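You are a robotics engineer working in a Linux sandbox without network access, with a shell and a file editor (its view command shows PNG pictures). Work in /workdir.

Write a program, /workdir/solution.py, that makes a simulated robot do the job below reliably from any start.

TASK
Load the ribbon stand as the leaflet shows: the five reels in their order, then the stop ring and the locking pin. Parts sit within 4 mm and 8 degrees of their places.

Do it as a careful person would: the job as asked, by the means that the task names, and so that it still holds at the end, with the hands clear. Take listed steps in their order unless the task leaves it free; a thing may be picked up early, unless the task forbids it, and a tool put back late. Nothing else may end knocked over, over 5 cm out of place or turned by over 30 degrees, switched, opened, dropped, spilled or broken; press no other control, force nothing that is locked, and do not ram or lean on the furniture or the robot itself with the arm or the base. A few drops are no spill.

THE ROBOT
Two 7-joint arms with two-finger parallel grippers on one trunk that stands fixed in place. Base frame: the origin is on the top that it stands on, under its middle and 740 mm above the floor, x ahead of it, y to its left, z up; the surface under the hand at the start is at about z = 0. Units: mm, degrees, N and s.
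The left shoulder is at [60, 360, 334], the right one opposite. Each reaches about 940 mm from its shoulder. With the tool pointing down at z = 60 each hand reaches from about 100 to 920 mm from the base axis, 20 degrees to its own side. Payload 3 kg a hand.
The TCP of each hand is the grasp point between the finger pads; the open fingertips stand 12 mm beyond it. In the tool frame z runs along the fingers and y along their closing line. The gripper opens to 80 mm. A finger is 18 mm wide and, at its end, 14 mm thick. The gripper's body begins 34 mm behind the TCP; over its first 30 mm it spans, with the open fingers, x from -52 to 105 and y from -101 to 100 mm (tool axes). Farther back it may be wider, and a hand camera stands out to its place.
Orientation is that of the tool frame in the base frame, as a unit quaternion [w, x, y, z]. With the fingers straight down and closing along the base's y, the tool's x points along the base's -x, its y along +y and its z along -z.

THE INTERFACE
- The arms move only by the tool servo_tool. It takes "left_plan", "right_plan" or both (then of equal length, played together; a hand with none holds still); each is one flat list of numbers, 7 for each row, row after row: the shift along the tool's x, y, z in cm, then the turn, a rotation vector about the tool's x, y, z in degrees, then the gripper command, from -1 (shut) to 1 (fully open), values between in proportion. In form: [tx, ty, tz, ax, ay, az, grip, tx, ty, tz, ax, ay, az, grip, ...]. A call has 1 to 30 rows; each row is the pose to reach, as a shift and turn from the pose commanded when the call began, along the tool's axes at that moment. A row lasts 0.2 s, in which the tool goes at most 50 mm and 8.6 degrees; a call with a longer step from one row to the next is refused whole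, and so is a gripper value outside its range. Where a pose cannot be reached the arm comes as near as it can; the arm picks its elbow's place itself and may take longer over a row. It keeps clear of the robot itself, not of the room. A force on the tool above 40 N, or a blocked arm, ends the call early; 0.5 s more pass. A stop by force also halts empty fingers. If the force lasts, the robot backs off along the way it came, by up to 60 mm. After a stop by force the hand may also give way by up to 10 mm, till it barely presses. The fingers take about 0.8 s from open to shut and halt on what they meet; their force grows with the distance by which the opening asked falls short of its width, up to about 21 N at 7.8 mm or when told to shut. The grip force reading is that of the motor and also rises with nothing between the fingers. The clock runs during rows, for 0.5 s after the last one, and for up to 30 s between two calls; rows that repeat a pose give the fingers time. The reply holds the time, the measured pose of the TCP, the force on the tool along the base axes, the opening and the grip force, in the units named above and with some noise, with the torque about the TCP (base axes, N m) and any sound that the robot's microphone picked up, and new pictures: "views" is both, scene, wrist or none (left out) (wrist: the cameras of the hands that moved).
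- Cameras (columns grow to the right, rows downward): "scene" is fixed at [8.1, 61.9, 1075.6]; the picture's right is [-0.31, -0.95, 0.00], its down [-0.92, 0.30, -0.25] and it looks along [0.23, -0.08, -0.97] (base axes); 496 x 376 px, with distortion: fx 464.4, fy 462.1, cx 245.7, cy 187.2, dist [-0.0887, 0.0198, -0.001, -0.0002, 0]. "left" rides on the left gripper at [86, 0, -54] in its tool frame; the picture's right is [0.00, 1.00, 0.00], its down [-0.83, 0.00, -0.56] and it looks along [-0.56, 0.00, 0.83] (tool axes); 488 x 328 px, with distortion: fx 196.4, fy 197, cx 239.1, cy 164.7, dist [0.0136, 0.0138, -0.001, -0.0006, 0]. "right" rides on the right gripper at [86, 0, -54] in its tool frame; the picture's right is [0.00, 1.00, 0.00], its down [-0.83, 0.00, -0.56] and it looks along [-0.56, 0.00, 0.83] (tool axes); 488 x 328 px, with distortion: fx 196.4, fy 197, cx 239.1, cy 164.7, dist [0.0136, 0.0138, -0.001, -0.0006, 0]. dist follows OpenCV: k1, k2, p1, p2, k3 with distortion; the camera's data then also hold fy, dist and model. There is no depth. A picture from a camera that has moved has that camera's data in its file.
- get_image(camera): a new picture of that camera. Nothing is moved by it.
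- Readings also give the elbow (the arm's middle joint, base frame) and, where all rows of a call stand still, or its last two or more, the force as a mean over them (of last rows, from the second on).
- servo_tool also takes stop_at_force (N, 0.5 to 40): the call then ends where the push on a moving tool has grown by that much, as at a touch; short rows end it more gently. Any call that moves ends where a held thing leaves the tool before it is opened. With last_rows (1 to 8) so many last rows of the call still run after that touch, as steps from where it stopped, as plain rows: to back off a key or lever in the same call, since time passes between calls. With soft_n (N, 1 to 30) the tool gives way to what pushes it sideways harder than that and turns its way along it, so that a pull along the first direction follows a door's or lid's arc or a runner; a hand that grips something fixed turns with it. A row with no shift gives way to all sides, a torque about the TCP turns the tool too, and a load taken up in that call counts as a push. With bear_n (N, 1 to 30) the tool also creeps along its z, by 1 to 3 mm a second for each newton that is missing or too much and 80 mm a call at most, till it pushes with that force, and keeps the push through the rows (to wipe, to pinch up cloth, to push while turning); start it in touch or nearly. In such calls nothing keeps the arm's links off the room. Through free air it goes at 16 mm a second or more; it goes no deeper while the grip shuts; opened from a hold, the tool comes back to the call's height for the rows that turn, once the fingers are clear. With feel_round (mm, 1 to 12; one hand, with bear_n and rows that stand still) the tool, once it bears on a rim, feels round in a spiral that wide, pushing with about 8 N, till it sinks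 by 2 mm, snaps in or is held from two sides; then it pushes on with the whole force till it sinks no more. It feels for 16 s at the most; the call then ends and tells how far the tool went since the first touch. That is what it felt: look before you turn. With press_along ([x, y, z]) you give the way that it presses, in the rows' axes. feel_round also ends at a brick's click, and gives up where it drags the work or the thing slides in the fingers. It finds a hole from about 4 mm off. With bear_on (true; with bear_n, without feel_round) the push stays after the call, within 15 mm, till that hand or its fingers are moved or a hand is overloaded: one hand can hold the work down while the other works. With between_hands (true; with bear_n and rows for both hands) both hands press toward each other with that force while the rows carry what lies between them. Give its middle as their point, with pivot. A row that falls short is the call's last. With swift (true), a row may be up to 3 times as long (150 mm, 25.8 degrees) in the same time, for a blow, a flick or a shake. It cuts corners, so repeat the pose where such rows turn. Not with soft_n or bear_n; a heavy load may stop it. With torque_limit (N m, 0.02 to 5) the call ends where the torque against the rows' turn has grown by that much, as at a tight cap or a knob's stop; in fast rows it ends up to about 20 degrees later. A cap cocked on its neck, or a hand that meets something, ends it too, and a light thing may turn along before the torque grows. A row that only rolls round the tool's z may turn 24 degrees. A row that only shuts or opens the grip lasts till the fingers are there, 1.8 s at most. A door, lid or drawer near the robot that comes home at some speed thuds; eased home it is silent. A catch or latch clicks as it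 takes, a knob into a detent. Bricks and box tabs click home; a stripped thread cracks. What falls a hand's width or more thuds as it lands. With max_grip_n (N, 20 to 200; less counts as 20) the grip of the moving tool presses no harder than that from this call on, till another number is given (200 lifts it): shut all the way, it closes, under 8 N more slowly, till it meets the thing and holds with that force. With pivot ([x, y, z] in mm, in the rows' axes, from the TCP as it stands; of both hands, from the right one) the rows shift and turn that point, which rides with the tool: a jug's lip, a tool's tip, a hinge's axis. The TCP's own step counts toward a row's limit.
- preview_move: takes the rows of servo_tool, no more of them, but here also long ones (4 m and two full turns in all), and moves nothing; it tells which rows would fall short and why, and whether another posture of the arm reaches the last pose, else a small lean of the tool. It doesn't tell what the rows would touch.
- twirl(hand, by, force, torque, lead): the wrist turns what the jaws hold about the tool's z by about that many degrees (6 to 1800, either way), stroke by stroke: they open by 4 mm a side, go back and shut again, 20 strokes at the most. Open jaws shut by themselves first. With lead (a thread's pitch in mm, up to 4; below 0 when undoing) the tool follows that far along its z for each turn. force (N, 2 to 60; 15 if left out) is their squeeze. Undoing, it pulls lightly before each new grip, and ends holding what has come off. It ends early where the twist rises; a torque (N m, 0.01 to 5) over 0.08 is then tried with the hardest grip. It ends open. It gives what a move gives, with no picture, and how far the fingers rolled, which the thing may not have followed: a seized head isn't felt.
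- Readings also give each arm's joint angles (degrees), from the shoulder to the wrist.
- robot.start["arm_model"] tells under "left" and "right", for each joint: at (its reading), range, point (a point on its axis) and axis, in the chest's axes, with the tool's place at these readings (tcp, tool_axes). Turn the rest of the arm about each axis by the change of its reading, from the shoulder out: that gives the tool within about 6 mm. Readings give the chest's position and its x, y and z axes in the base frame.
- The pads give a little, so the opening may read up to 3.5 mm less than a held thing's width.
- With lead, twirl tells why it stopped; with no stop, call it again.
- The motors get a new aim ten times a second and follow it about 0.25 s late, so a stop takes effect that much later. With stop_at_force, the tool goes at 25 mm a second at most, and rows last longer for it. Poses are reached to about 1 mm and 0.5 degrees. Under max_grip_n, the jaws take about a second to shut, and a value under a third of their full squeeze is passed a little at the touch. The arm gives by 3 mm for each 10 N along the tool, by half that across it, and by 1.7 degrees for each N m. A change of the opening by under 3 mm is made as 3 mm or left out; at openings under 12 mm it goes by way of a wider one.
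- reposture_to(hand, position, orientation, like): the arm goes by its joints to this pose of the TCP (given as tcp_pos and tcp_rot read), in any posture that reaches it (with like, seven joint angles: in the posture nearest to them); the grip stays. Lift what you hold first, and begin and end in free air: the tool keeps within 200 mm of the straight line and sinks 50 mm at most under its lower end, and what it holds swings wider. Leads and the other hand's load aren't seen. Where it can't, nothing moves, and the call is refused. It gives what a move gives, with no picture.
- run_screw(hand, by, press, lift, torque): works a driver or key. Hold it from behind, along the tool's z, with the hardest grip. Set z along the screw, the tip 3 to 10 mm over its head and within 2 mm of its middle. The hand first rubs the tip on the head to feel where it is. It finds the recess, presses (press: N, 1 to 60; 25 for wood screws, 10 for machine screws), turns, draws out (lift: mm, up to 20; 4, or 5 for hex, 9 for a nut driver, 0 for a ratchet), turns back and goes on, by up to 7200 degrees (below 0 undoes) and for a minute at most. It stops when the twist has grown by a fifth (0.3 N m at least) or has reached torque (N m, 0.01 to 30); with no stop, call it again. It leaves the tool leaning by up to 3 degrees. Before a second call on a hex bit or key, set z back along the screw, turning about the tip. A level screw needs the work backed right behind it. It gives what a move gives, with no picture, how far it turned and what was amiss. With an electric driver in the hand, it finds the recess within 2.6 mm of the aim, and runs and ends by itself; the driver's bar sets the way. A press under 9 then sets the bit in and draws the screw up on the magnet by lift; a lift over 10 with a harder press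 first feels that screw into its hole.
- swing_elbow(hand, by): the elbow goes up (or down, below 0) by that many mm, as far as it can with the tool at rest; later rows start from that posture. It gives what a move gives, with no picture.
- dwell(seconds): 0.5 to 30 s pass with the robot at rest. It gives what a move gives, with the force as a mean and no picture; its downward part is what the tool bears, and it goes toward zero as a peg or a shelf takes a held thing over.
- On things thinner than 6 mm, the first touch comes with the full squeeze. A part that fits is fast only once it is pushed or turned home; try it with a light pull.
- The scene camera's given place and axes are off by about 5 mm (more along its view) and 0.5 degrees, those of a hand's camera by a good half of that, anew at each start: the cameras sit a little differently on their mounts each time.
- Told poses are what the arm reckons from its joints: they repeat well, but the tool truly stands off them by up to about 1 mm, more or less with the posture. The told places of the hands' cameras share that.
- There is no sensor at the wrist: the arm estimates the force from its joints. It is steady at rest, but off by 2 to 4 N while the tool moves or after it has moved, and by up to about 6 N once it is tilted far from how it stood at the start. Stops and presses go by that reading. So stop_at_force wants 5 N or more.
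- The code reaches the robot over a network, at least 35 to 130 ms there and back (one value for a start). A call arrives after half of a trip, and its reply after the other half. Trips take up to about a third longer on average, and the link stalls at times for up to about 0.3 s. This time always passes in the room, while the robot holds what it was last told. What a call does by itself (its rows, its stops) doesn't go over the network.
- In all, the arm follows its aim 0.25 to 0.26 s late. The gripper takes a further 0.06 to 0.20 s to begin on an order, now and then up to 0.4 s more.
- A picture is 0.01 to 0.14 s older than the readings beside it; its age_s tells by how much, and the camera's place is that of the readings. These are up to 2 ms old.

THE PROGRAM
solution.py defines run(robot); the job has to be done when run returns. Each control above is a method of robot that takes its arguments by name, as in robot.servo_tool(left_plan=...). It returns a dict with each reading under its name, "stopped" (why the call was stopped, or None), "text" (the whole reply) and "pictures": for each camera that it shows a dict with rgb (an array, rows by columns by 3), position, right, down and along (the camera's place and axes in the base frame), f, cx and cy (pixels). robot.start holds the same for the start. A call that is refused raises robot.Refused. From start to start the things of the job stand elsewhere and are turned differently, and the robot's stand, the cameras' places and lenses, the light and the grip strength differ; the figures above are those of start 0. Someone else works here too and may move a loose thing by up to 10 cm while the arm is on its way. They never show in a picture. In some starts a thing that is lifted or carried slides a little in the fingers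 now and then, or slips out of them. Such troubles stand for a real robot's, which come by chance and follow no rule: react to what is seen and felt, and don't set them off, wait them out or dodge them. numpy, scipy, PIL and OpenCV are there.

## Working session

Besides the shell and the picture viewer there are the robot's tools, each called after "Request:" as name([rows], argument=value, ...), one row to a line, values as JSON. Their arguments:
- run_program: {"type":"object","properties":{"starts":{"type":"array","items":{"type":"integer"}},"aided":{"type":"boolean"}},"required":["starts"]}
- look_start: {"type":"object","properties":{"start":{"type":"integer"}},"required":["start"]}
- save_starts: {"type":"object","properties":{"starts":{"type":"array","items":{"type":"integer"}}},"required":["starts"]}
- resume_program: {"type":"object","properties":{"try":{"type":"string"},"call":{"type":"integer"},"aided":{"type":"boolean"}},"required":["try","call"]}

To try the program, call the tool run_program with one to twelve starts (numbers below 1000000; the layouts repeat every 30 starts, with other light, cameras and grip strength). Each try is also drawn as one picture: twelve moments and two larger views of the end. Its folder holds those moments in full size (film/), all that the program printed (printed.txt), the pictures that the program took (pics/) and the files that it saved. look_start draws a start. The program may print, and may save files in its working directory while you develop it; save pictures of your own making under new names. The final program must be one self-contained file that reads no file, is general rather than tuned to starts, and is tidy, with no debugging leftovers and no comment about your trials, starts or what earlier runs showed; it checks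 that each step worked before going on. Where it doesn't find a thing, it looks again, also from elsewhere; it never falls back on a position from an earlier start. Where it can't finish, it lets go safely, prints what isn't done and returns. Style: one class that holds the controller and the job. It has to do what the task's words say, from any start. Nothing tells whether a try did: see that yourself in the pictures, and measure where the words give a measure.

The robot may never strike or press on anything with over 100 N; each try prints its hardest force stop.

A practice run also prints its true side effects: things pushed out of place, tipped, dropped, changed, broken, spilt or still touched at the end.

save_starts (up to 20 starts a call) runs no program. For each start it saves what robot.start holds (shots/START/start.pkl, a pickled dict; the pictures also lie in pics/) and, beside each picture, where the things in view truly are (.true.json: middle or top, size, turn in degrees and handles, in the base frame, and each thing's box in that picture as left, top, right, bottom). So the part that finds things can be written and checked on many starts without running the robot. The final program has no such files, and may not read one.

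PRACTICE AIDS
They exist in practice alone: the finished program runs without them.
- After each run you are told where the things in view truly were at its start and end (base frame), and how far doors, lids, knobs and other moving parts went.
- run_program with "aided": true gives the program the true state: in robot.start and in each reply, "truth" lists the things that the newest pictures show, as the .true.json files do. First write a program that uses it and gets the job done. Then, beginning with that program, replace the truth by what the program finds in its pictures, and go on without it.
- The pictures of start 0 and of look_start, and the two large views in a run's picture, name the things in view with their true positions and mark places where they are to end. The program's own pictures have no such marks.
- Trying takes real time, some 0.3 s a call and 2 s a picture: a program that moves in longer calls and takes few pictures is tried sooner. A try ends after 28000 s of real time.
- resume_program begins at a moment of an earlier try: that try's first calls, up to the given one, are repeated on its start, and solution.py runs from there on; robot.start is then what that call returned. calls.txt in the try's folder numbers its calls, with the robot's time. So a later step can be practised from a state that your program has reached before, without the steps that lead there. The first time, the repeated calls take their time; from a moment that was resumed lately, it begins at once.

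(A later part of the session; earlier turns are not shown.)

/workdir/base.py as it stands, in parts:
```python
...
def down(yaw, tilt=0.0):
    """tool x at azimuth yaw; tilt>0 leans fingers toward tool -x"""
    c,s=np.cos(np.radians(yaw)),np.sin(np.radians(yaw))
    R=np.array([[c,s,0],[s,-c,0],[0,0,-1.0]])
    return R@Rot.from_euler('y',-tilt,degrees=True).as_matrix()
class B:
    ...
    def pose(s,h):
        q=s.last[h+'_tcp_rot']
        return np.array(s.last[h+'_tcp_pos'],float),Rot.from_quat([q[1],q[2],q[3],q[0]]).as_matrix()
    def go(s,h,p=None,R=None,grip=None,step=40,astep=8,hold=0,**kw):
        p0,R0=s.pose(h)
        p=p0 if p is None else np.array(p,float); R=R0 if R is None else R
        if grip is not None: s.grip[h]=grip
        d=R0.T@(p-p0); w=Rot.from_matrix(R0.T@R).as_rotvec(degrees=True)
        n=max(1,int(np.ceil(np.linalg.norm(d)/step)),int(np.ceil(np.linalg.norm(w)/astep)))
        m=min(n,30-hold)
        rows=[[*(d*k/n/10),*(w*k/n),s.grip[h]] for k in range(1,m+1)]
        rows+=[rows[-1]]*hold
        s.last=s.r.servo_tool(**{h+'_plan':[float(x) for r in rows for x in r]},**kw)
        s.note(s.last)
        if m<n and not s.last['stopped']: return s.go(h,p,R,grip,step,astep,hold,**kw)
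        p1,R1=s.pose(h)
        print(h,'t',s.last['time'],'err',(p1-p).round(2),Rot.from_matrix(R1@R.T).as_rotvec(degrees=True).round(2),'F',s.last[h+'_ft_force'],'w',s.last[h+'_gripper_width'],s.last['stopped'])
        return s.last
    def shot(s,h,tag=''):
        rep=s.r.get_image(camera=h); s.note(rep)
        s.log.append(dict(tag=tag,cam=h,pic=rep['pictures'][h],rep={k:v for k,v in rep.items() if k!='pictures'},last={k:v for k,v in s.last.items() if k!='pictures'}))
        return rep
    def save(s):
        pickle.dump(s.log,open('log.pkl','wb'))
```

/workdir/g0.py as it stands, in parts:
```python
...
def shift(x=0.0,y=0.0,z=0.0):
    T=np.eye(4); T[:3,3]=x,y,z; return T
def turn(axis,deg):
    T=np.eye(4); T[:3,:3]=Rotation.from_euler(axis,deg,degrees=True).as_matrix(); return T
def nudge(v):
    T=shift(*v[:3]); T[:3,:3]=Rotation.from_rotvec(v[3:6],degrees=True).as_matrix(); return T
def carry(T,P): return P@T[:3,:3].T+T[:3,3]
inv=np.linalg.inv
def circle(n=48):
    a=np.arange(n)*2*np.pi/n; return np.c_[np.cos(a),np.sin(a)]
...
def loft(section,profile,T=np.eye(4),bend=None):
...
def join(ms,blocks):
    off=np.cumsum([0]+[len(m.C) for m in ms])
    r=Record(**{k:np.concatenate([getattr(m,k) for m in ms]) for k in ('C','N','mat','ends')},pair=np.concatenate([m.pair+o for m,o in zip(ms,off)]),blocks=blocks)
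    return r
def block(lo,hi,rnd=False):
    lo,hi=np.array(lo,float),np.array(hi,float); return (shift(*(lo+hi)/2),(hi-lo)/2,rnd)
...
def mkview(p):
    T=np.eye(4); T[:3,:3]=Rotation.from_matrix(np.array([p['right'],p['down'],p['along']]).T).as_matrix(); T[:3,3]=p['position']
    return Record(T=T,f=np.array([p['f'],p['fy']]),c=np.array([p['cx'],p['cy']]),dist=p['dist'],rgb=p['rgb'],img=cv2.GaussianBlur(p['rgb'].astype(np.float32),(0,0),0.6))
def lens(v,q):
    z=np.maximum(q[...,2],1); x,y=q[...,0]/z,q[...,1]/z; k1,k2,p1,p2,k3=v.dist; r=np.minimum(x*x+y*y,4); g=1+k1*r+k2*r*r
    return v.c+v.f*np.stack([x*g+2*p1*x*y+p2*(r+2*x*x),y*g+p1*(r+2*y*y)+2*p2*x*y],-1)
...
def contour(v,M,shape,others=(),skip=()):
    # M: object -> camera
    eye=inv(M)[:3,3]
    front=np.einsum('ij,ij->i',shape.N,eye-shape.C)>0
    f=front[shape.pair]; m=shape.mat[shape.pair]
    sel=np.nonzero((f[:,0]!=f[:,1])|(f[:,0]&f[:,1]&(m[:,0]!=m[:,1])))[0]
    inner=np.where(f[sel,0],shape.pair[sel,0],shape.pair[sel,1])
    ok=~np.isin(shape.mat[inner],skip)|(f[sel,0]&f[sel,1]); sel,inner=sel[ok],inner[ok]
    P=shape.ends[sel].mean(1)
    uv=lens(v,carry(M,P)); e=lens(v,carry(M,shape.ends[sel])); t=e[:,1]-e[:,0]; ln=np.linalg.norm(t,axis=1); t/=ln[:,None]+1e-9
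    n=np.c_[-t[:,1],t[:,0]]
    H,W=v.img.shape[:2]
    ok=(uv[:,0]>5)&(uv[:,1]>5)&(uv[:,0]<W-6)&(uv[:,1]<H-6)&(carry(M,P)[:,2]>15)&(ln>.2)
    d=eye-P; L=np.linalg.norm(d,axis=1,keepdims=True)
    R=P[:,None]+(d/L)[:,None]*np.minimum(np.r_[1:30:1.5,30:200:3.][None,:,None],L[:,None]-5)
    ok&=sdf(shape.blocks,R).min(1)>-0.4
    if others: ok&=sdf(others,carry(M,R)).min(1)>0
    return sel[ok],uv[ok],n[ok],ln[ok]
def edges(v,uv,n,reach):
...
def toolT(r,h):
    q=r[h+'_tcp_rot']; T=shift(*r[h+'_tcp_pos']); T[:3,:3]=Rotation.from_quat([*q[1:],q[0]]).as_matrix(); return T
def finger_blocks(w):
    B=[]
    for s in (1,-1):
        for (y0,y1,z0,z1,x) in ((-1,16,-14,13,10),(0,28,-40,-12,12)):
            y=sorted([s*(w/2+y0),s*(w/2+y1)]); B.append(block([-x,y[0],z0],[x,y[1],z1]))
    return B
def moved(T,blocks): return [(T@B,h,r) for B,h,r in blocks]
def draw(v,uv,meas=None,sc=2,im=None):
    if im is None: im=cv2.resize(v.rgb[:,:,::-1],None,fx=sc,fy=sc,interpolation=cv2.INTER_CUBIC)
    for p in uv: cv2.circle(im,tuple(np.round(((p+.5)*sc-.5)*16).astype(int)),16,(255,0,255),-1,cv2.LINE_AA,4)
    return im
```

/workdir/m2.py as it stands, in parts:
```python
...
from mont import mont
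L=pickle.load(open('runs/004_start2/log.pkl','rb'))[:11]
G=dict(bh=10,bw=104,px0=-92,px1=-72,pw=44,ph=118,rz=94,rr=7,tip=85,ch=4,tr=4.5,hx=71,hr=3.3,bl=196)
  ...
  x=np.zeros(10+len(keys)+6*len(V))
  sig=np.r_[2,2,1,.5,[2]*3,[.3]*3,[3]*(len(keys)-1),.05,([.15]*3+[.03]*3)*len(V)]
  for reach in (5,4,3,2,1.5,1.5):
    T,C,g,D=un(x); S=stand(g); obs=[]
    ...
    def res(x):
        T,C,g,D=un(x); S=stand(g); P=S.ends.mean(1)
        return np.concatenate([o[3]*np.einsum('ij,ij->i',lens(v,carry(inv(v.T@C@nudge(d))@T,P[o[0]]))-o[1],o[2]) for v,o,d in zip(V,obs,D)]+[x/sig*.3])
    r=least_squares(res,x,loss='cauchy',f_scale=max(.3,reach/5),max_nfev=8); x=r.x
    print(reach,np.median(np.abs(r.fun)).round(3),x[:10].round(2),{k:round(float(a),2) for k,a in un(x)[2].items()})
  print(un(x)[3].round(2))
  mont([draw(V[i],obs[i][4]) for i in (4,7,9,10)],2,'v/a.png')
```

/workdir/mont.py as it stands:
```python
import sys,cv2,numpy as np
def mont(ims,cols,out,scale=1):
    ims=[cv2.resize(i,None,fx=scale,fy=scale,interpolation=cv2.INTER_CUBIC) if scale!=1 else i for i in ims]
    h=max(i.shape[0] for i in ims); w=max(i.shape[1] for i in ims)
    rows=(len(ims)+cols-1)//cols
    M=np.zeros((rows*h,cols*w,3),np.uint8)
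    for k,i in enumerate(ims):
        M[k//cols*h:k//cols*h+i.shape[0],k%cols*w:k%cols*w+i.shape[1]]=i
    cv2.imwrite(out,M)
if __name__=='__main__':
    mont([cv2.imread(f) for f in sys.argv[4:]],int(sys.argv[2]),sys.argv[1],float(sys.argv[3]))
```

View /workdir/v/a.png

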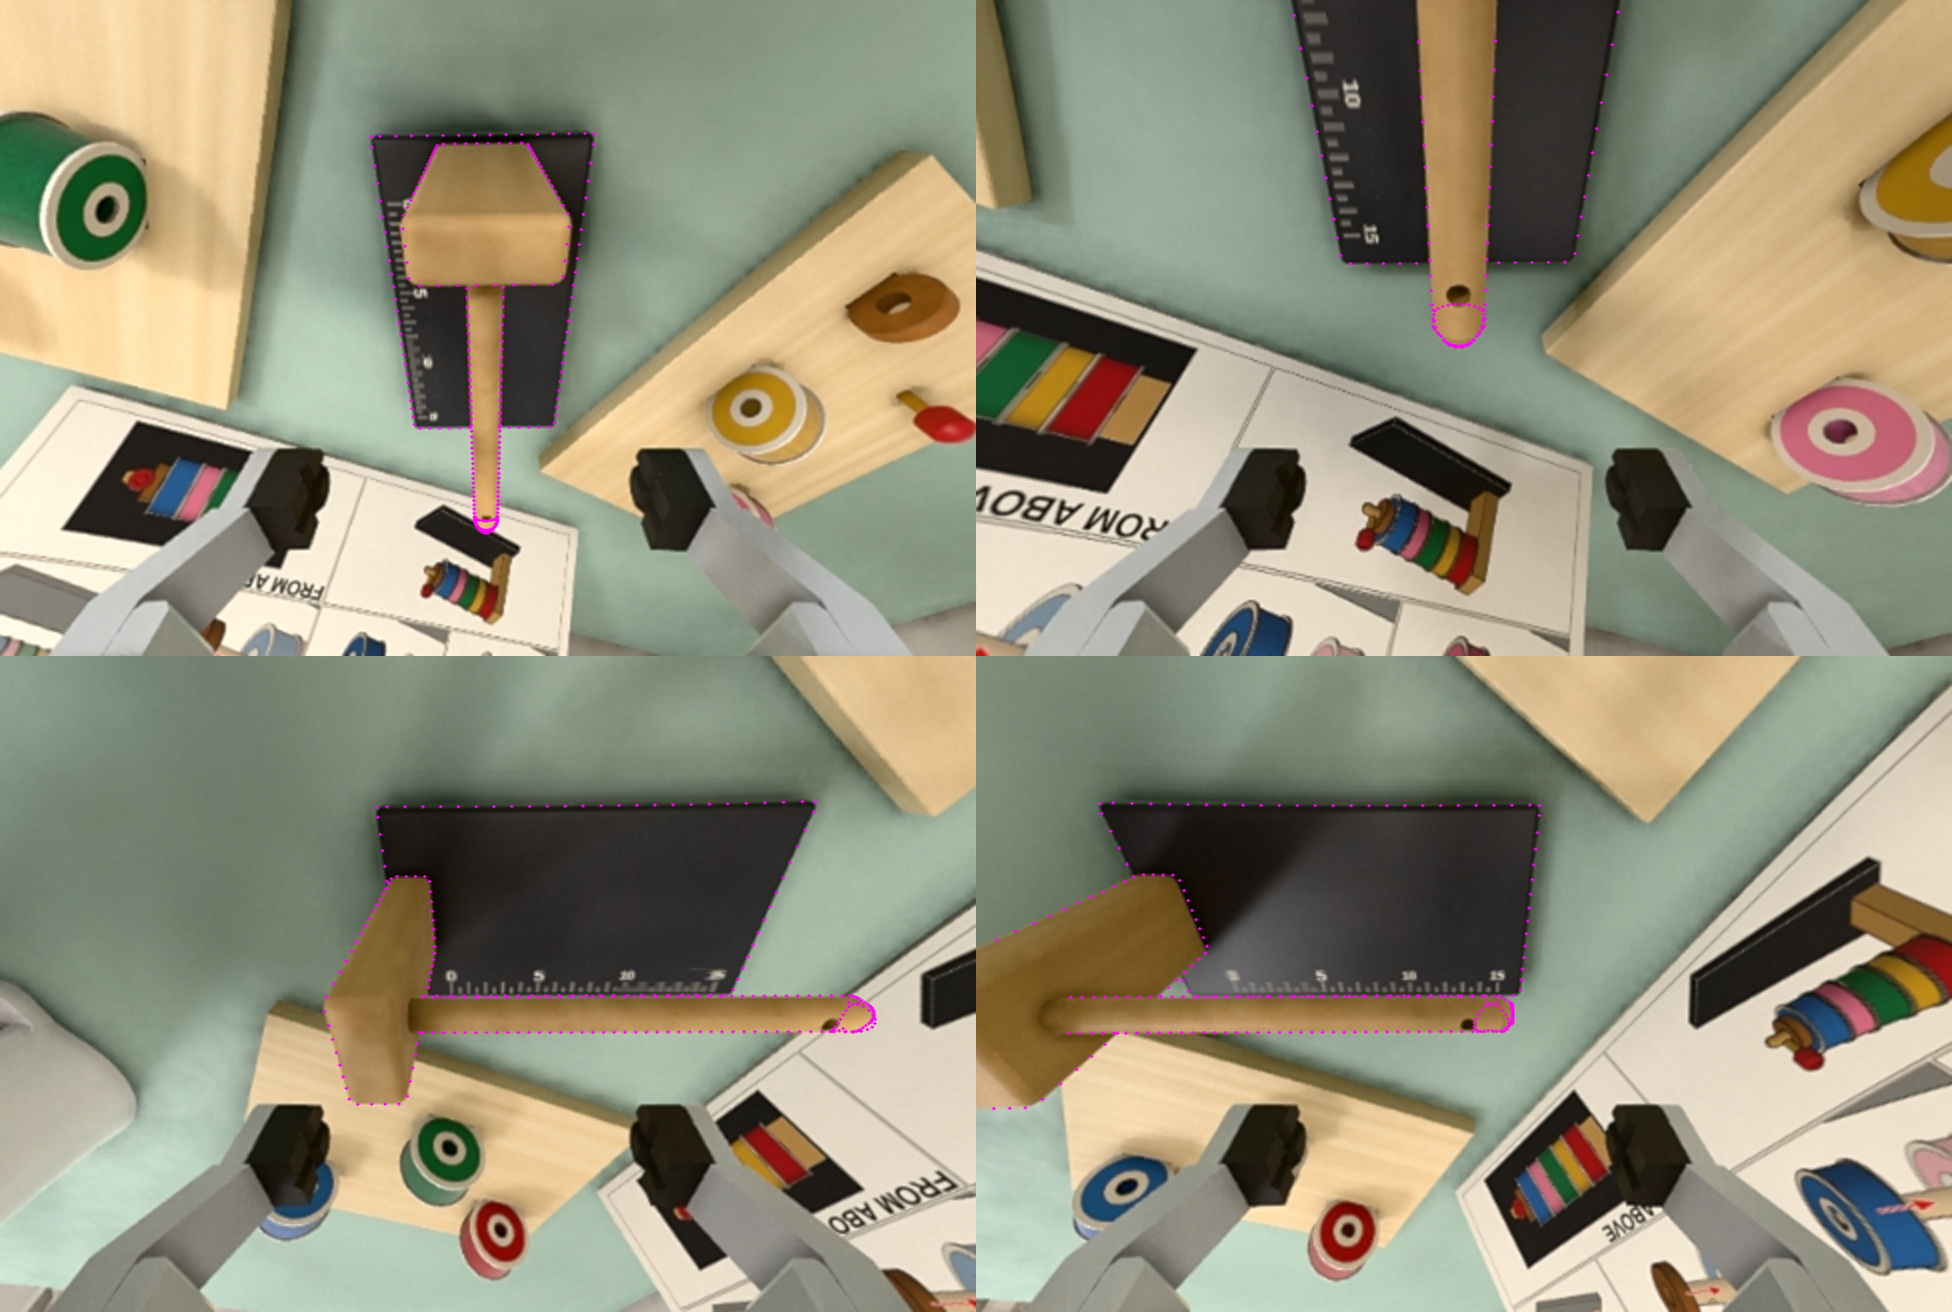

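```bash
cd /workdir; cat >> g0.py <<'E'
def solve(res,x,sig,scale,its=4,h=1e-3):
    x=x.copy()
    for _ in range(its):
        r=res(x); J=np.stack([(res(x+h*e)-r)/h for e in np.eye(len(x))],1)
        w=1/(1+(r/scale)**2)/.3**2
        H=(J.T*w)@J+np.diag(1/sig**2)
        x-=np.linalg.solve(H,(J.T*w)@r+x/sig**2)
    return x,r,np.sqrt(np.diag(inv(H)))
E
sed -i "s/^G=.*/G=dict(bh=11,bw=103.7,px0=-95,px1=-76.5,pw=42,ph=116.5,rz=95,rr=6.2,tip=79.3,ch=4,tr=3.7,hx=66,hr=2.7,bl=196)/; s/+\[x\/sig\*.3\])/)/; s/r=least_squares.*/x,rf,sd=solve(res,x,sig,max(.3,reach\/5),3)/; s/r.fun/rf/; s/for reach in (5,4,3,2,1.5,1.5)/for reach in (4,3,2,1.5,1.5)/; s/\[2,2,1,.5,/[2,2,1,.3,/; s/np.r_\[2,2,1,.5/np.r_[2,2,1,.3/" m2.py; sed -i "s/print(un(x)\[3\].round(2))/print(sd[:24].round(2))/" m2.py; python3 m2.py
cat > m3.py <<'E'
from g0 import *
import pickle
from mont import mont
L1=pickle.load(open('runs/004_start2/log.pkl','rb')); L2=pickle.load(open('runs/005_start25/log.pkl','rb'))
def reel(g):
    g=Record(**g); a=g.w/2
    return join([loft(circle(),[(a,g.bore,'c',1),(-a,g.bore,'white',1),(-a,g.hub,'c',3),(-a,g.lab,'white',1),(-a,g.R,'white',1),(-a+g.fl,g.R,'white',1),(-a+g.fl,g.rib,'c',6),(a-g.fl,g.rib,'white',1),(a-g.fl,g.R,'white',1),(a,g.R,'white',1),(a,g.lab,'c',3),(a,g.hub,'white',1),(a,g.bore,'c',1),(a-.01,g.bore)])],[block([-a,-27,-27],[a,27,27],True)])
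def pin(g):
    g=Record(**g)
    dome=[(-g.h/2-g.dh*np.cos(a),g.R*np.sin(a),'c',1) for a in np.linspace(0,np.pi/2,7)[:-1]]
    return join([loft(circle(),dome+[(-g.h/2,g.R,'c',6),(g.h/2,g.R,'c',1),(g.h/2,g.sr,'g',10),(g.s,g.sr,'g',1),(g.s+g.ch,g.tr,'g',4),(g.t,g.tr,'g',1),(g.t,0)])],[block([-g.h/2,-10,-10],[g.h/2,10,10],True)])
def ring(g):
    g=Record(**g); a=g.w/2
    return join([loft(circle(),[(a,g.bore,'d',1),(-a,g.bore,'c',3),(-a,g.R,'c',4),(a,g.R,'c',3),(a,g.bore,'d',1),(a-.01,g.bore)])],[block([-a,-18,-18],[a,18,18],True)])
def run(fn,G,sg,items,out,C0=np.zeros(6),sigC=[2]*3+[.3]*3):
    keys=list(G); n=len(keys); V=[mkview(l['pic']) for l,_,_ in items]; ng=max(i[2] for i in items)+1
    x=np.zeros(6+n+6*ng); sig=np.r_[sigC,sg,[3,3,3,.01,3,3]*ng]
    def un(x): return nudge(C0+x[:6]),dict(zip(keys,np.array(list(G.values()))+x[6:6+n])),x[6+n:].reshape(-1,6)
    for reach in (6,4,3,2,1.5,1.5):
        C,g,D=un(x); S=fn(g); obs=[]
        for v,(l,T,k) in zip(V,items):
            M=inv(v.T@C)@T@nudge(D[k])
            sel,uv,nn,ln=contour(v,M,S,moved(inv(v.T@C)@toolT(l['last'],l['cam']),finger_blocks(l['last'][l['cam']+'_gripper_width'])))
            m,st=edges(v,uv,nn,reach); obs.append((sel,m,nn,np.minimum(st/30,1)*(st>8),uv))
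        def res(x):
            C,g,D=un(x); P=fn(g).ends.mean(1)
            return np.concatenate([o[3]*np.einsum('ij,ij->i',lens(v,carry(inv(v.T@C)@T@nudge(D[k]),P[o[0]]))-o[1],o[2]) for v,o,(l,T,k) in zip(V,obs,items)])
        x,r,sd=solve(res,x,sig,max(.3,reach/5),3)
    print(np.median(abs(r)).round(2),x[:6].round(2),{k:round(float(a),2) for k,a in un(x)[1].items()},un(x)[2].round(2))
    for v,o in zip(V,obs):
        c=o[4].mean(0).astype(int); im=draw(v,o[4],sc=4); out.append(im[max(0,c[1]-60)*4:,max(0,c[0]-60)*4:][:480,:480])
out=[]
T=shift(345,-258,39)@turn('z',-177+90)
run(reel,dict(w=26,bore=6.8,hub=12,lab=24,R=28,fl=1.5,rib=27),[.3,2,2,2,.1,1,1],[(L1[i],T,0) for i in (11,12,13,14)],out)
T=shift(218,121,30)@turn('z',174+90)
run(ring,dict(w=12,bore=6.8,R=18),[.3,2,.1],[(L1[i],T,0) for i in (18,19,20)],out)
def P(c,yaw): return shift(*c)@turn('z',yaw+90)@shift(-11)
run(pin,dict(h=14,dh=5,R=10,sr=2.7,s=28,ch=.5,tr=1.6,t=34),[2,2,.1,1,3,1,1,3],[(L2[i],P((611,372,10),-27),0) for i in (3,4,5)]+[(L2[i],P((615,370,10),-27),1) for i in (7,8)],out)
mont(out,4,'v/a.png')
E
python3 m3.py
```

```text
4 0.138 [ 0.26  1.2   0.26  0.19 -0.16 -4.68  6.35 -0.12 -0.12  0.13] {'bh': 4.42, 'bw': 103.59, 'px0': -94.9, 'px1': -76.56, 'pw': 41.87, 'ph': 109.61, 'rz': 88.04, 'rr': 6.2, 'tip': 79.3, 'ch': 4.85, 'tr': 3.39, 'hx': 64.43, 'hr': 2.19, 'bl': 195.95}
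3 0.116 [ 0.23  1.26  0.25  0.2  -0.07 -4.87  6.81 -0.1  -0.14  0.14] {'bh': 3.87, 'bw': 103.62, 'px0': -94.83, 'px1': -76.46, 'pw': 41.77, 'ph': 109.16, 'rz': 87.74, 'rr': 6.17, 'tip': 79.36, 'ch': 4.42, 'tr': 3.58, 'hx': 64.33, 'hr': 2.37, 'bl': 195.95}
2 0.108 [ 0.22  1.26  0.24  0.2  -0.06 -4.91  6.94 -0.09 -0.14  0.15] {'bh': 3.68, 'bw': 103.66, 'px0': -94.83, 'px1': -76.38, 'pw': 41.66, 'ph': 108.97, 'rz': 87.64, 'rr': 6.17, 'tip': 79.36, 'ch': 4.3, 'tr': 3.54, 'hx': 64.3, 'hr': 2.36, 'bl': 195.96}
1.5 0.105 [ 0.21  1.25  0.24  0.2  -0.06 -4.93  6.99 -0.08 -0.14  0.15] {'bh': 3.6, 'bw': 103.68, 'px0': -94.82, 'px1': -76.33, 'pw': 41.62, 'ph': 108.88, 'rz': 87.61, 'rr': 6.16, 'tip': 79.34, 'ch': 4.31, 'tr': 3.52, 'hx': 64.29, 'hr': 2.36, 'bl': 195.97}
1.5 0.103 [ 0.21  1.25  0.24  0.2  -0.06 -4.92  7.   -0.08 -0.14  0.15] {'bh': 3.58, 'bw': 103.68, 'px0': -94.81, 'px1': -76.3, 'pw': 41.61, 'ph': 108.85, 'rz': 87.62, 'rr': 6.16, 'tip': 79.32, 'ch': 4.31, 'tr': 3.53, 'hx': 64.28, 'hr': 2.36, 'bl': 195.97}
[0.1  0.09 0.05 0.3  0.11 0.27 0.4  0.03 0.03 0.05 0.36 0.07 0.07 0.08
 0.08 0.35 0.33 0.01 0.08 0.1  0.08 0.06 0.02 0.05]
0.16 [-0.1   0.15  0.19  0.16 -0.19 -0.04] {'w': 25.45, 'bore': 6.2, 'hub': 12.09, 'lab': 23.87, 'R': 28.04, 'fl': 1.3, 'rib': 28.11} [[-1.66  0.48  0.2   0.    0.64  0.3 ]]
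0.12 [ 0.31  0.23  0.79 -0.3  -0.09 -0.03] {'w': 11.37, 'bore': 6.32, 'R': 17.71} [[ 1.26  0.28  1.13 -0.    1.63 -0.49]]
0.21 [ 1.7  -0.74  1.23 -0.4  -0.21 -0.92] {'h': 10.25, 'dh': 5.84, 'R': 9.6, 'sr': 3.73, 's': 24.49, 'ch': 5.9, 'tr': 1.78, 't': 33.53} [[-1.33  2.77  2.57 -0.    0.08  0.33]
 [-2.29  1.06  2.48  0.   -1.31  0.8 ]]
```

View /workdir/v/a.png

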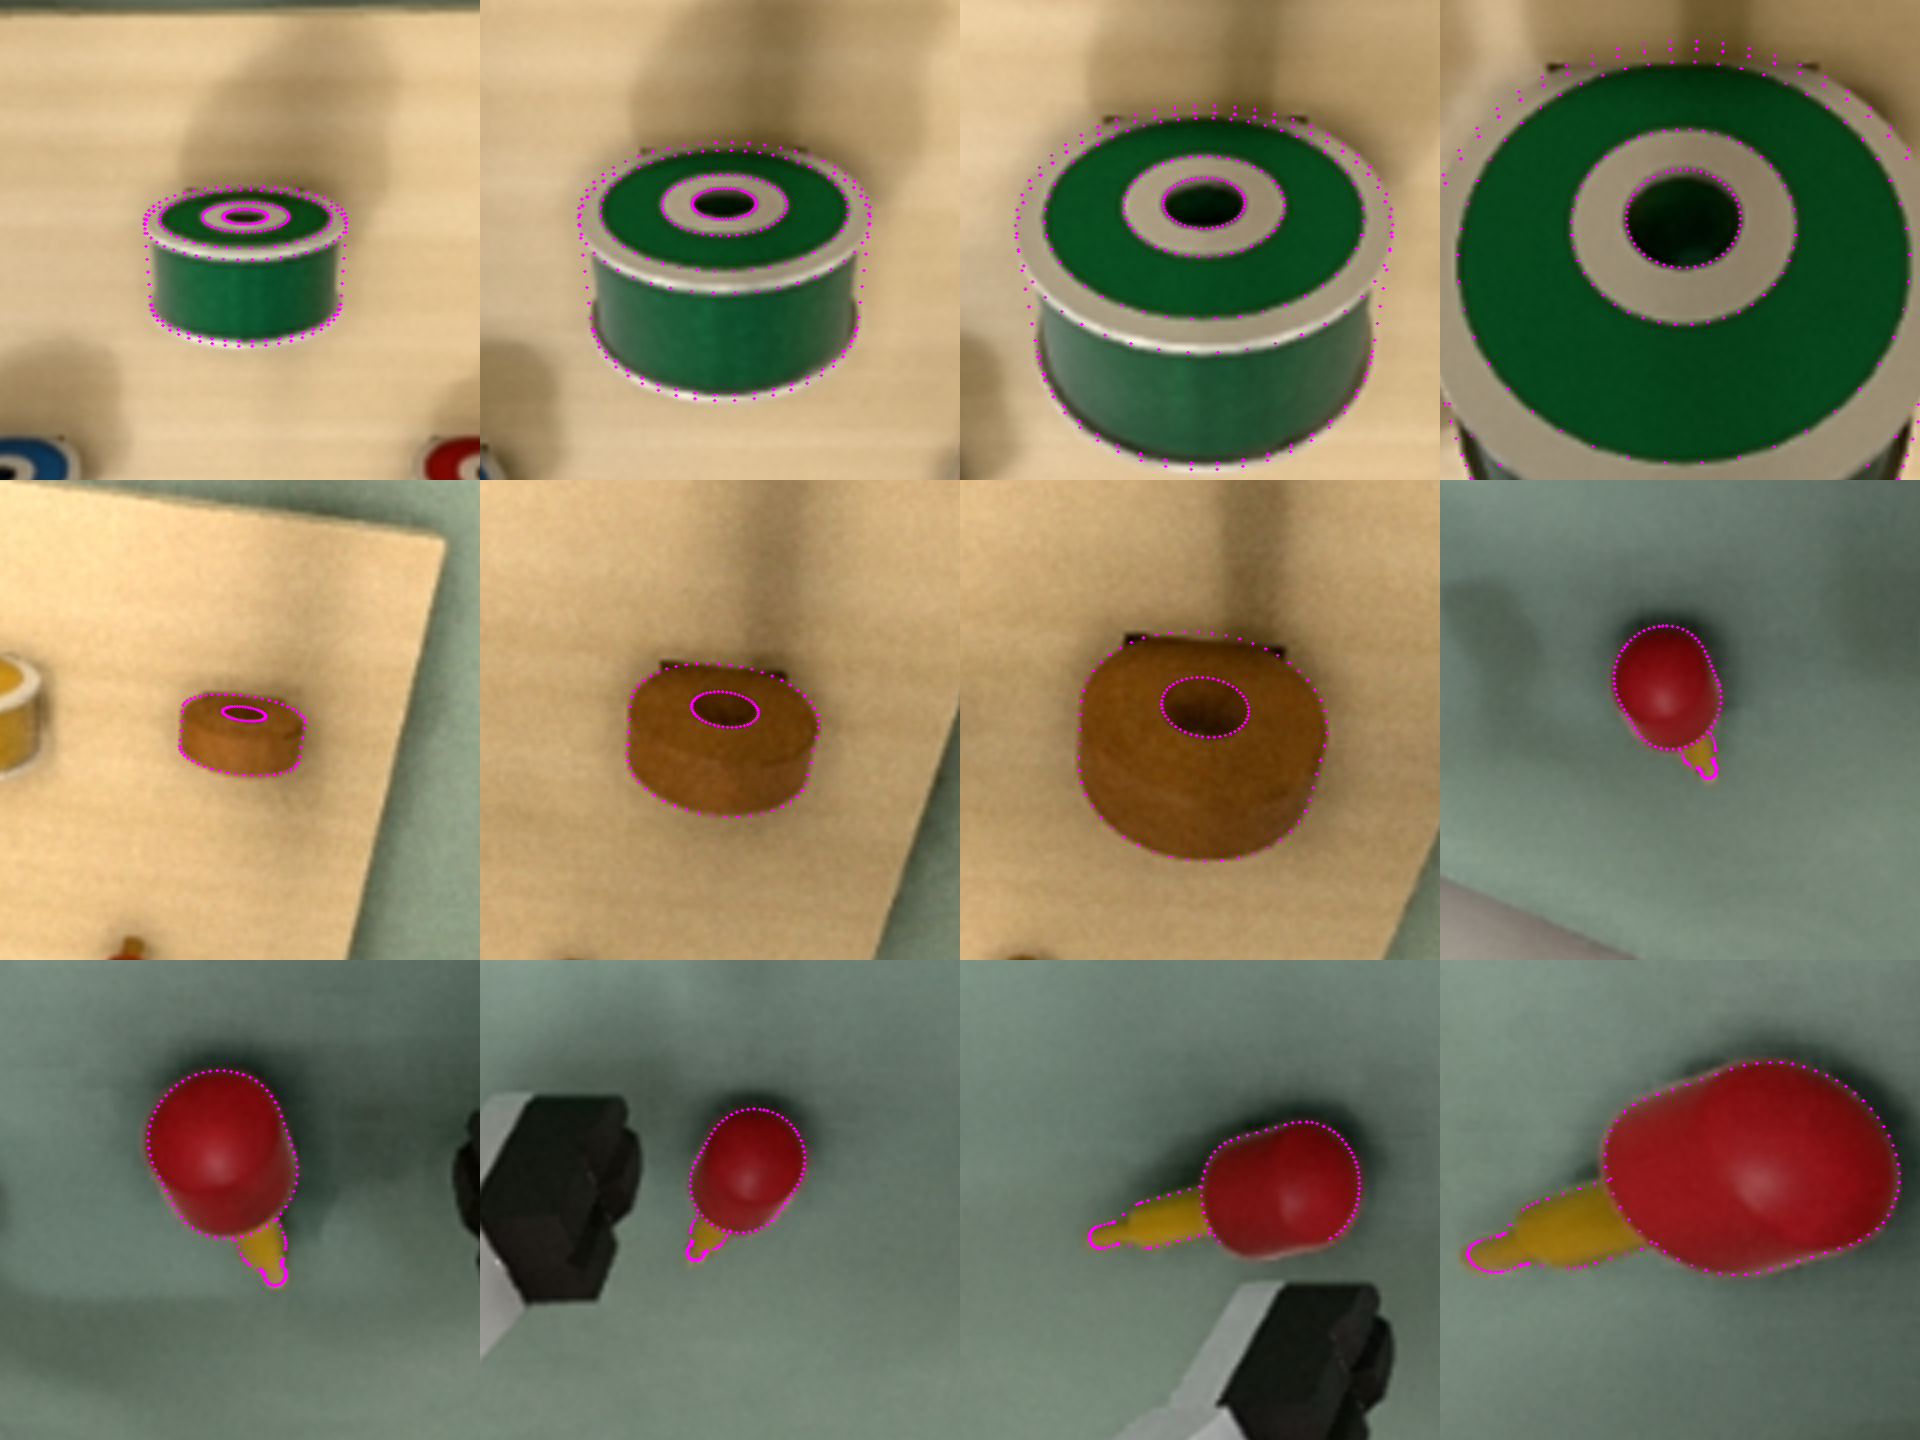

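```bash
cd /workdir; cat > ex3.py <<'E'
def run(robot):
    b=B(robot)
    h='right'
    J=[]
    def J_(): J.append({k:v for k,v in b.last.items() if k not in('pictures','truth')})
    J_()
    b.go(h,[450,-350,350]); J_()
    b.go(h,[400,-620,250]); J_()
    for a in (0,20,35,45,55,65,75,-15,-25,-35,-45):
        R=down(90,-a) if a<0 else down(270,-a)
        if a==0: b.go(h,R=down(225)); J_()
        if a==-15: b.go(h,[400,-620,250],down(200)); J_(); b.go(h,R=down(90)); J_()
        y=-760 if a>=0 else -700
        b.go(h,[430,y,110],R,grip=-.3); J_()
        b.go(h,[430,y,60 if a<60 and a>-30 else 90],R)
        r=b.go(h,[430,y,0],R,stop_at_force=6,step=10)
        print('TILT',a,r[h+'_tcp_pos'],r[h+'_ft_force'],r[h+'_moment'],r['stopped'])
        b.go(h,[430,y,110],R); J_()
    b.go(h,[430,-600,400],down(150),grip=1); J_()
    t=b.last['time']
    b.last=robot.reposture_to(hand=h,position=[350,-360,450],orientation=[0,0,1,0],like=[0,-20,0,130,0,70,0]); J_(); print(b.last['time']-t,b.last['text'])
    b.go(h,[400,-100,250],down(180)); J_()
    b.go('left',[400,300,300],down(180))
    b.go('left',[400,200,250],down(90,45)); b.shot('left','hand')
    b.go(h,R=down(100)); b.shot('left','hand'); J_()
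    b.go(h,R=down(180)); b.go(h,R=down(270)); b.shot('left','hand'); J_()
    b.save(); pickle.dump((robot.start['arm_model'],J),open('J.pkl','wb'))
E
cat base.py ex3.py > solution.py
```

```text
(no output)
```

Request:
run_program(starts=[0], aided=true)

```text
start 0: the program ran to its end; ended at 110 s after 60 calls; force stops 0; side effects: none; picture: runs/006_start0/film.png
truly, at the start (base frame, mm): ribbon stand middle [373.0, -66.0, 59.0], turned 35.0 degrees; red ribbon reel middle [445.0, -362.0, 39.0], turned -180.0 degrees; gold ribbon reel middle [335.0, 110.0, 39.0], turned 180.0 degrees; green ribbon reel middle [359.0, -273.0, 39.0], turned -180.0 degrees; pink ribbon reel middle [425.0, 200.0, 39.0], turned 180.0 degrees; blue ribbon reel middle [275.0, -364.0, 39.0], turned -180.0 degrees; stop ring middle [250.0, 110.0, 30.0], turned 180.0 degrees; locking pin middle [447.0, 275.0, 10.0], turned -90.0 degrees; stand leaflet middle [615.0, -80.0, 133.0], turned -90.0 degrees; parts board middle [359.0, -318.0, 8.0], turned -90.0 degrees; parts board middle [340.0, 160.0, 8.0], turned -90.0 degrees
truly, at the end (base frame, mm): ribbon stand middle [373.0, -66.0, 59.0], turned 35.0 degrees; red ribbon reel middle [445.0, -362.0, 39.0], turned -180.0 degrees; gold ribbon reel middle [335.0, 110.0, 39.0], turned 180.0 degrees; green ribbon reel middle [359.0, -273.0, 39.0], turned -180.0 degrees; pink ribbon reel middle [425.0, 200.0, 39.0], turned 180.0 degrees; blue ribbon reel middle [275.0, -364.0, 39.0], turned -180.0 degrees; stop ring middle [250.0, 110.0, 30.0], turned 180.0 degrees; parts board middle [340.0, 160.0, 8.0], turned -90.0 degrees; stand leaflet middle [615.0, -80.0, 133.0], turned -90.0 degrees; parts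 board middle [359.0, -318.0, 8.0], turned -90.0 degrees
the tool got
TILT -35 [430.7, -699.7, 15.1] [-0.7, 0.3, 2.0] [0.1, -0.04, 0.1] stopped in row 9 (right hand): the force on the tool changed by as much as was asked; the commanded pose now lies on the row's line, as far along as the tool got
right t 79.3 err [-1.4 -0.9 -0.5] [ 0.36 -0.28 -0.08] F [-1.1, 0.4, -0.8] w 28.1 None
right t 80.3 err [0.9 0.6 0.8] [-0.15 -0.14 -0.12] F [-0.7, 0.5, -0.1] w 28.1 None
right t 81.0 err [-0.5 -0.5 -1.1] [-0.15  0.37 -0.16] F [-0.5, -0.3, 1.1] w 28.1 None
right t 84.3 err [ 0.5  0.3 32.8] [ 0.1   0.48 -0.11] F [-1.5, -0.6, -0.2] w 28.1 stopped in row 7 (right hand): the force on the tool changed by as much as was asked; the commanded pose now lies on the row's line, as far along as the tool got
TILT -45 [430.5, -699.7, 32.8] [-1.5, -0.6, -0.2] [0.12, -0.14, 0.1] stopped in row 7 (right hand): the force on the tool changed by as much as was asked; the commanded pose now lies on the row's line, as far along as the tool got
right t 85.2 err [-1.3  0.3 -0.2] [ 0.1  -0.27  0.2 ] F [-0.3, -1.2, 0.1] w 28.1 None
right t 87.9 err [-0.7  0.5  0.1] [-0.14 -0.08  0.09] F [-1.4, 0.7, -0.4] w 79.9 None
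5.5 time: 93.4
left_tcp_pos: [551.7, 387.1, 262.6]
left_tcp_rot: [0.0, 0.0, 1.0, 0.0]
left_ft_force: [-1.2, -0.8, 1.0]
left_moment: [0.14, -0.24, 0.03]
left_gripper_width: 79.9
left_finger_force: 0.0
left_joint angles: [-3.5, -4.4, 0.4, 134.7, 0.0, 49.7, -3.2]
left_elbow: [118.0, 363.1, 655.0]
right_tcp_pos: [349.4, -360.5, 450.1]
right_tcp_rot: [-0.001, 0.002, 1.0, 0.0]
right_ft_force: [-1.2, -0.3, -0.4]
right_moment: [0.14, -0.03, 0.07]
right_gripper_width: 79.9
right_finger_force: 0.1
right_joint angles: [-0.1, -49.6, 0.0, 143.5, 0.0, 86.1, 0.1]
right_elbow: [-126.9, -360.0, 601.9]
chest position: [0.0, -0.0, 334.0]
chest axes: [[1.0, 0.0, 0.0], [0.0, 1.0, 0.0], [0.0, 0.0, 1.0]]
hardest press of base, trunk or arm so far: 39 N
stops so far: 2
right t 95.8 err [-1.1  0.4  0.5] [-0.23  0.    0.23] F [-1.3, -0.7, -0.1] w 79.9 None
left t 97.4 err [ 0.2 -0.5 -0.1] [ 0.11 -0.23  0.11] F [0.1, 0.3, 0.4] w 79.9 None
left t 101.2 err [-0.4 15.5  6. ] [ 5.01  5.34 12.04] F [-2.1, -0.8, 2.0] w 79.9 stopped in row 13 (left hand): the arm was blocked; the commanded pose is now the measured one
right t 104.0 err [ 0.  -0.2 -0.4] [ 0.01 -0.16 -0.34] F [-0.9, 0.7, 0.3] w 79.9 None
right t 106.9 err [-0.4  0.3  0.6] [0.23 0.11 0.46] F [-1.0, -0.9, -0.4] w 79.9 None
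right t 109.8 err [ 0.2  0.2 -0.2] [0.   0.16 0.16] F [-1.1, 0.4, -0.7] w 79.9 None
```

```bash
cd /workdir; grep -E "TILT|stopped" runs/006_start0/printed.txt | cut -c1-130; python3 - <<'E'
import pickle,cv2
from mont import mont
L=pickle.load(open('runs/006_start0/log.pkl','rb'))
mont([l['pic']['rgb'][:,:,::-1] for l in L]+[cv2.imread('runs/006_start0/film/'+f) for f in sorted(__import__('os').listdir('runs/006_start0/film'))[-1:]],2,'v/a.png',1.6)
M,J=pickle.load(open('runs/006_start0/J.pkl','rb'))
for j in J: print(j['right_tcp_pos'],j['right_joint angles'],j['right_elbow'])
print(L[0]['last']['text'])
E
```

```text
TILT 0 [429.7, -760.2, 0.3] [-1.3, -0.3, -0.8] [0.24, -0.14, 0.12] None
TILT 20 [431.0, -760.0, 0.0] [-0.6, 1.2, 0.1] [-0.15, -0.07, 0.18] None
TILT 35 [429.9, -760.7, 0.4] [-2.1, -1.8, -0.2] [0.03, -0.2, 0.29] None
right t 31.8 err [-0.7 -0.5  4.8] [ 0.28 -0.21 -0.09] F [-1.4, -1.2, 0.3] w 28.1 stopped in row 6 (right hand): the force on the t
TILT 45 [429.3, -760.5, 4.8] [-1.4, -1.2, 0.3] [0.17, -0.04, 0.22] stopped in row 6 (right hand): the force on the tool changed by
right t 37.2 err [-1.3 -0.1 23.2] [ 0.17 -0.18  0.18] F [-0.8, -1.1, 0.8] w 28.1 stopped in row 5 (right hand): the arm was blocke
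TILT 55 [428.7, -760.1, 23.2] [-0.8, -1.1, 0.8] [0.21, -0.08, 0.24] stopped in row 5 (right hand): the arm was blocked (forearm on
right t 43.3 err [ 0.8  0.3 59.9] [0.07 0.06 0.25] F [-1.3, -1.2, 0.6] w 28.1 stopped in row 4 (right hand): the arm was blocked (
TILT 65 [430.8, -759.7, 59.9] [-1.3, -1.2, 0.6] [0.16, -0.01, 0.26] stopped in row 4 (right hand): the arm was blocked (forearm on
right t 51.3 err [ 0.6  0.1 38.4] [-0.    0.06 -0.05] F [-1.2, -0.1, 1.2] w 28.1 stopped in row 7 (right hand): the force on the t
TILT 75 [430.6, -759.9, 38.4] [-1.2, -0.1, 1.2] [0.15, -0.02, 0.26] stopped in row 7 (right hand): the force on the tool changed b
right t 65.0 err [ 0.5  0.3 14.1] [-0.03  0.06 -0.17] F [-1.8, -0.7, 1.1] w 28.1 stopped in row 7 (right hand): the force on the t
TILT -15 [430.5, -699.7, 14.1] [-1.8, -0.7, 1.1] [0.23, -0.15, 0.09] stopped in row 7 (right hand): the force on the tool changed 
right t 71.1 err [-0.2  0.1 14.9] [-0.07 -0.06  0.1 ] F [-1.6, 0.1, 0.9] w 28.1 stopped in row 7 (right hand): the force on the to
TILT -25 [429.8, -699.9, 14.9] [-1.6, 0.1, 0.9] [0.1, -0.09, 0.0] stopped in row 7 (right hand): the force on the tool changed by 
right t 78.0 err [ 0.7  0.3 15.1] [0.   0.22 0.44] F [-0.7, 0.3, 2.0] w 27.9 stopped in row 9 (right hand): the force on the tool 
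TILT -35 [430.7, -699.7, 15.1] [-0.7, 0.3, 2.0] [0.1, -0.04, 0.1] stopped in row 9 (right hand): the force on the tool changed by 
right t 84.3 err [ 0.5  0.3 32.8] [ 0.1   0.48 -0.11] F [-1.5, -0.6, -0.2] w 28.1 stopped in row 7 (right hand): the force on the 
TILT -45 [430.5, -699.7, 32.8] [-1.5, -0.6, -0.2] [0.12, -0.14, 0.1] stopped in row 7 (right hand): the force on the tool changed 
left t 101.2 err [-0.4 15.5  6. ] [ 5.01  5.34 12.04] F [-2.1, -0.8, 2.0] w 79.9 stopped in row 13 (left hand): the arm was blocke
[506.8, -159.1, 343.1] [18.2, -10.3, 5.7, 128.6, 1.2, 61.7, 23.3] [80.0, -345.0, 659.9]
[449.8, -350.4, 350.1] [9.0, -28.9, -6.9, 144.6, -3.6, 64.1, 4.5] [-19.1, -382.1, 650.1]
[399.8, -620.0, 250.3] [-4.9, -16.4, -32.7, 147.0, -11.9, 47.7, -28.5] [33.0, -402.0, 656.8]
[400.3, -619.8, 250.8] [3.4, -18.3, -40.9, 146.7, -16.0, 48.5, -70.4] [23.1, -415.9, 654.0]
[429.6, -760.6, 109.1] [-9.5, 25.7, -36.5, 127.3, 27.3, 34.6, -156.3] [245.9, -441.0, 590.1]
[429.5, -759.7, 110.1] [-8.9, 25.6, -37.0, 127.3, 27.1, 34.8, -155.8] [246.0, -439.0, 591.0]
[429.9, -759.9, 110.4] [5.6, 28.6, -46.1, 136.8, 19.6, 11.5, -143.5] [266.0, -400.2, 584.0]
[430.4, -761.0, 110.7] [6.1, 29.0, -46.5, 136.5, 20.7, 11.6, -144.4] [268.1, -398.2, 583.0]
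[430.4, -759.9, 109.8] [17.5, 38.7, -53.4, 140.8, 21.4, -2.7, -135.9] [305.0, -351.8, 550.1]
[429.5, -759.4, 110.3] [18.2, 39.1, -53.7, 140.9, 22.6, -2.7, -136.7] [306.1, -349.0, 548.0]
[430.0, -759.9, 109.7] [24.6, 49.1, -56.4, 141.9, 26.0, -9.1, -131.3] [333.1, -310.0, 506.1]
[430.7, -759.1, 109.7] [24.9, 49.2, -57.3, 142.4, 21.7, -9.5, -127.6] [332.9, -310.0, 506.9]
[431.1, -760.3, 110.7] [31.2, 61.5, -59.0, 142.4, 27.5, -13.3, -121.5] [352.0, -265.9, 447.0]
[430.3, -759.5, 110.0] [31.3, 61.5, -59.7, 142.9, 24.2, -13.3, -118.7] [351.0, -265.9, 448.2]
[429.9, -760.5, 109.9] [37.3, 75.3, -60.3, 142.2, 30.7, -14.1, -112.5] [355.0, -226.0, 375.1]
[429.9, -759.7, 109.2] [37.5, 75.5, -60.6, 142.4, 28.9, -13.9, -110.7] [354.1, -225.1, 374.0]
[430.3, -759.9, 110.0] [44.4, 90.7, -60.7, 141.1, 35.1, -10.5, -104.1] [336.1, -190.1, 290.1]
[430.0, -760.1, 110.1] [39.3, 76.9, -74.2, 131.4, -91.3, 5.3, 1.5] [352.0, -223.0, 384.0]
[398.8, -619.5, 249.9] [30.2, -35.0, -66.8, 145.3, -38.8, 56.6, -28.6] [-34.9, -503.1, 612.0]
[399.0, -618.9, 249.7] [10.9, -20.8, -48.3, 146.8, -21.0, 49.3, 68.9] [12.2, -432.0, 648.8]
[430.1, -700.4, 109.7] [5.8, 20.0, -43.5, 143.0, 6.7, 13.6, 48.5] [229.0, -399.9, 610.0]
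[428.9, -699.7, 109.5] [7.5, 20.4, -44.8, 143.3, 7.9, 13.5, 48.1] [231.2, -396.0, 610.0]
[431.2, -700.7, 110.0] [20.5, 27.4, -55.1, 146.1, 4.6, 4.6, 56.4] [259.0, -357.9, 592.9]
[430.0, -700.4, 110.1] [21.0, 27.5, -55.3, 146.0, 6.6, 5.1, 55.0] [258.9, -356.1, 593.0]
[429.6, -699.2, 110.0] [31.1, 37.7, -61.0, 148.5, 9.2, -2.6, 61.0] [289.9, -306.0, 559.9]
[428.6, -700.9, 109.5] [30.3, 37.3, -60.3, 148.3, 11.0, -2.6, 58.9] [289.0, -309.0, 561.0]
[430.9, -699.4, 110.8] [38.2, 49.5, -62.6, 149.2, 15.8, -7.1, 64.8] [312.9, -254.0, 510.1]
[428.7, -699.7, 109.8] [37.6, 49.0, -61.9, 149.4, 17.2, -7.8, 63.1] [314.0, -257.1, 512.0]
[429.3, -599.5, 400.1] [105.4, 26.9, -144.0, 130.4, 16.0, 72.5, -16.7] [84.9, -266.9, 646.1]
[349.4, -360.5, 450.1] [-0.1, -49.6, 0.0, 143.5, 0.0, 86.1, 0.1] [-126.9, -360.0, 601.9]
[398.9, -99.6, 250.5] [8.5, -15.9, 29.3, 147.1, 10.3, 47.5, 29.6] [37.0, -323.1, 657.9]
[398.9, -99.8, 250.0] [-2.7, -18.2, 40.5, 147.0, 15.8, 48.0, 106.0] [23.1, -304.9, 654.1]
[398.7, -99.3, 250.4] [21.7, -14.5, 16.0, 147.2, 5.5, 47.0, -56.7] [48.9, -339.9, 659.7]
time: 101.2
left_tcp_pos: [399.6, 215.5, 256.0]
left_tcp_rot: [0.238, 0.579, 0.741, -0.242]
left_ft_force: [-2.1, -0.8, 2.0]
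left_moment: [0.42, -0.34, 0.1]
left_gripper_width: 79.9
left_finger_force: 0.1
left_joint angles: [45.7, -35.4, -36.2, 166.4, 32.3, 33.6, -89.2]
left_elbow: [4.9, 486.0, 629.9]
right_tcp_pos: [398.9, -99.6, 250.4]
right_tcp_rot: [0.001, -0.002, 1.0, 0.0]
right_ft_force: [-1.1, -0.4, -0.5]
right_moment: [0.05, -0.2, 0.12]
right_gripper_width: 79.9
right_finger_force: 0.0
right_joint angles: [8.6, -16.0, 29.2, 147.2, 10.5, 47.2, 29.4]
right_elbow: [36.0, -323.1, 658.2]
left joints allow a turn about the tool's z of: [190.0, -220.0]
the left forearm leant on something, up to 49 N
chest position: [0.0, -0.0, 334.0]
chest axes: [[1.0, 0.0, 0.0], [0.0, 1.0, 0.0], [0.0, 0.0, 1.0]]
hardest press of base, trunk or arm so far: 39 N
stops so far: 3
stopped in row 13 (left hand): the arm was blocked; the commanded pose is now the measured one
```

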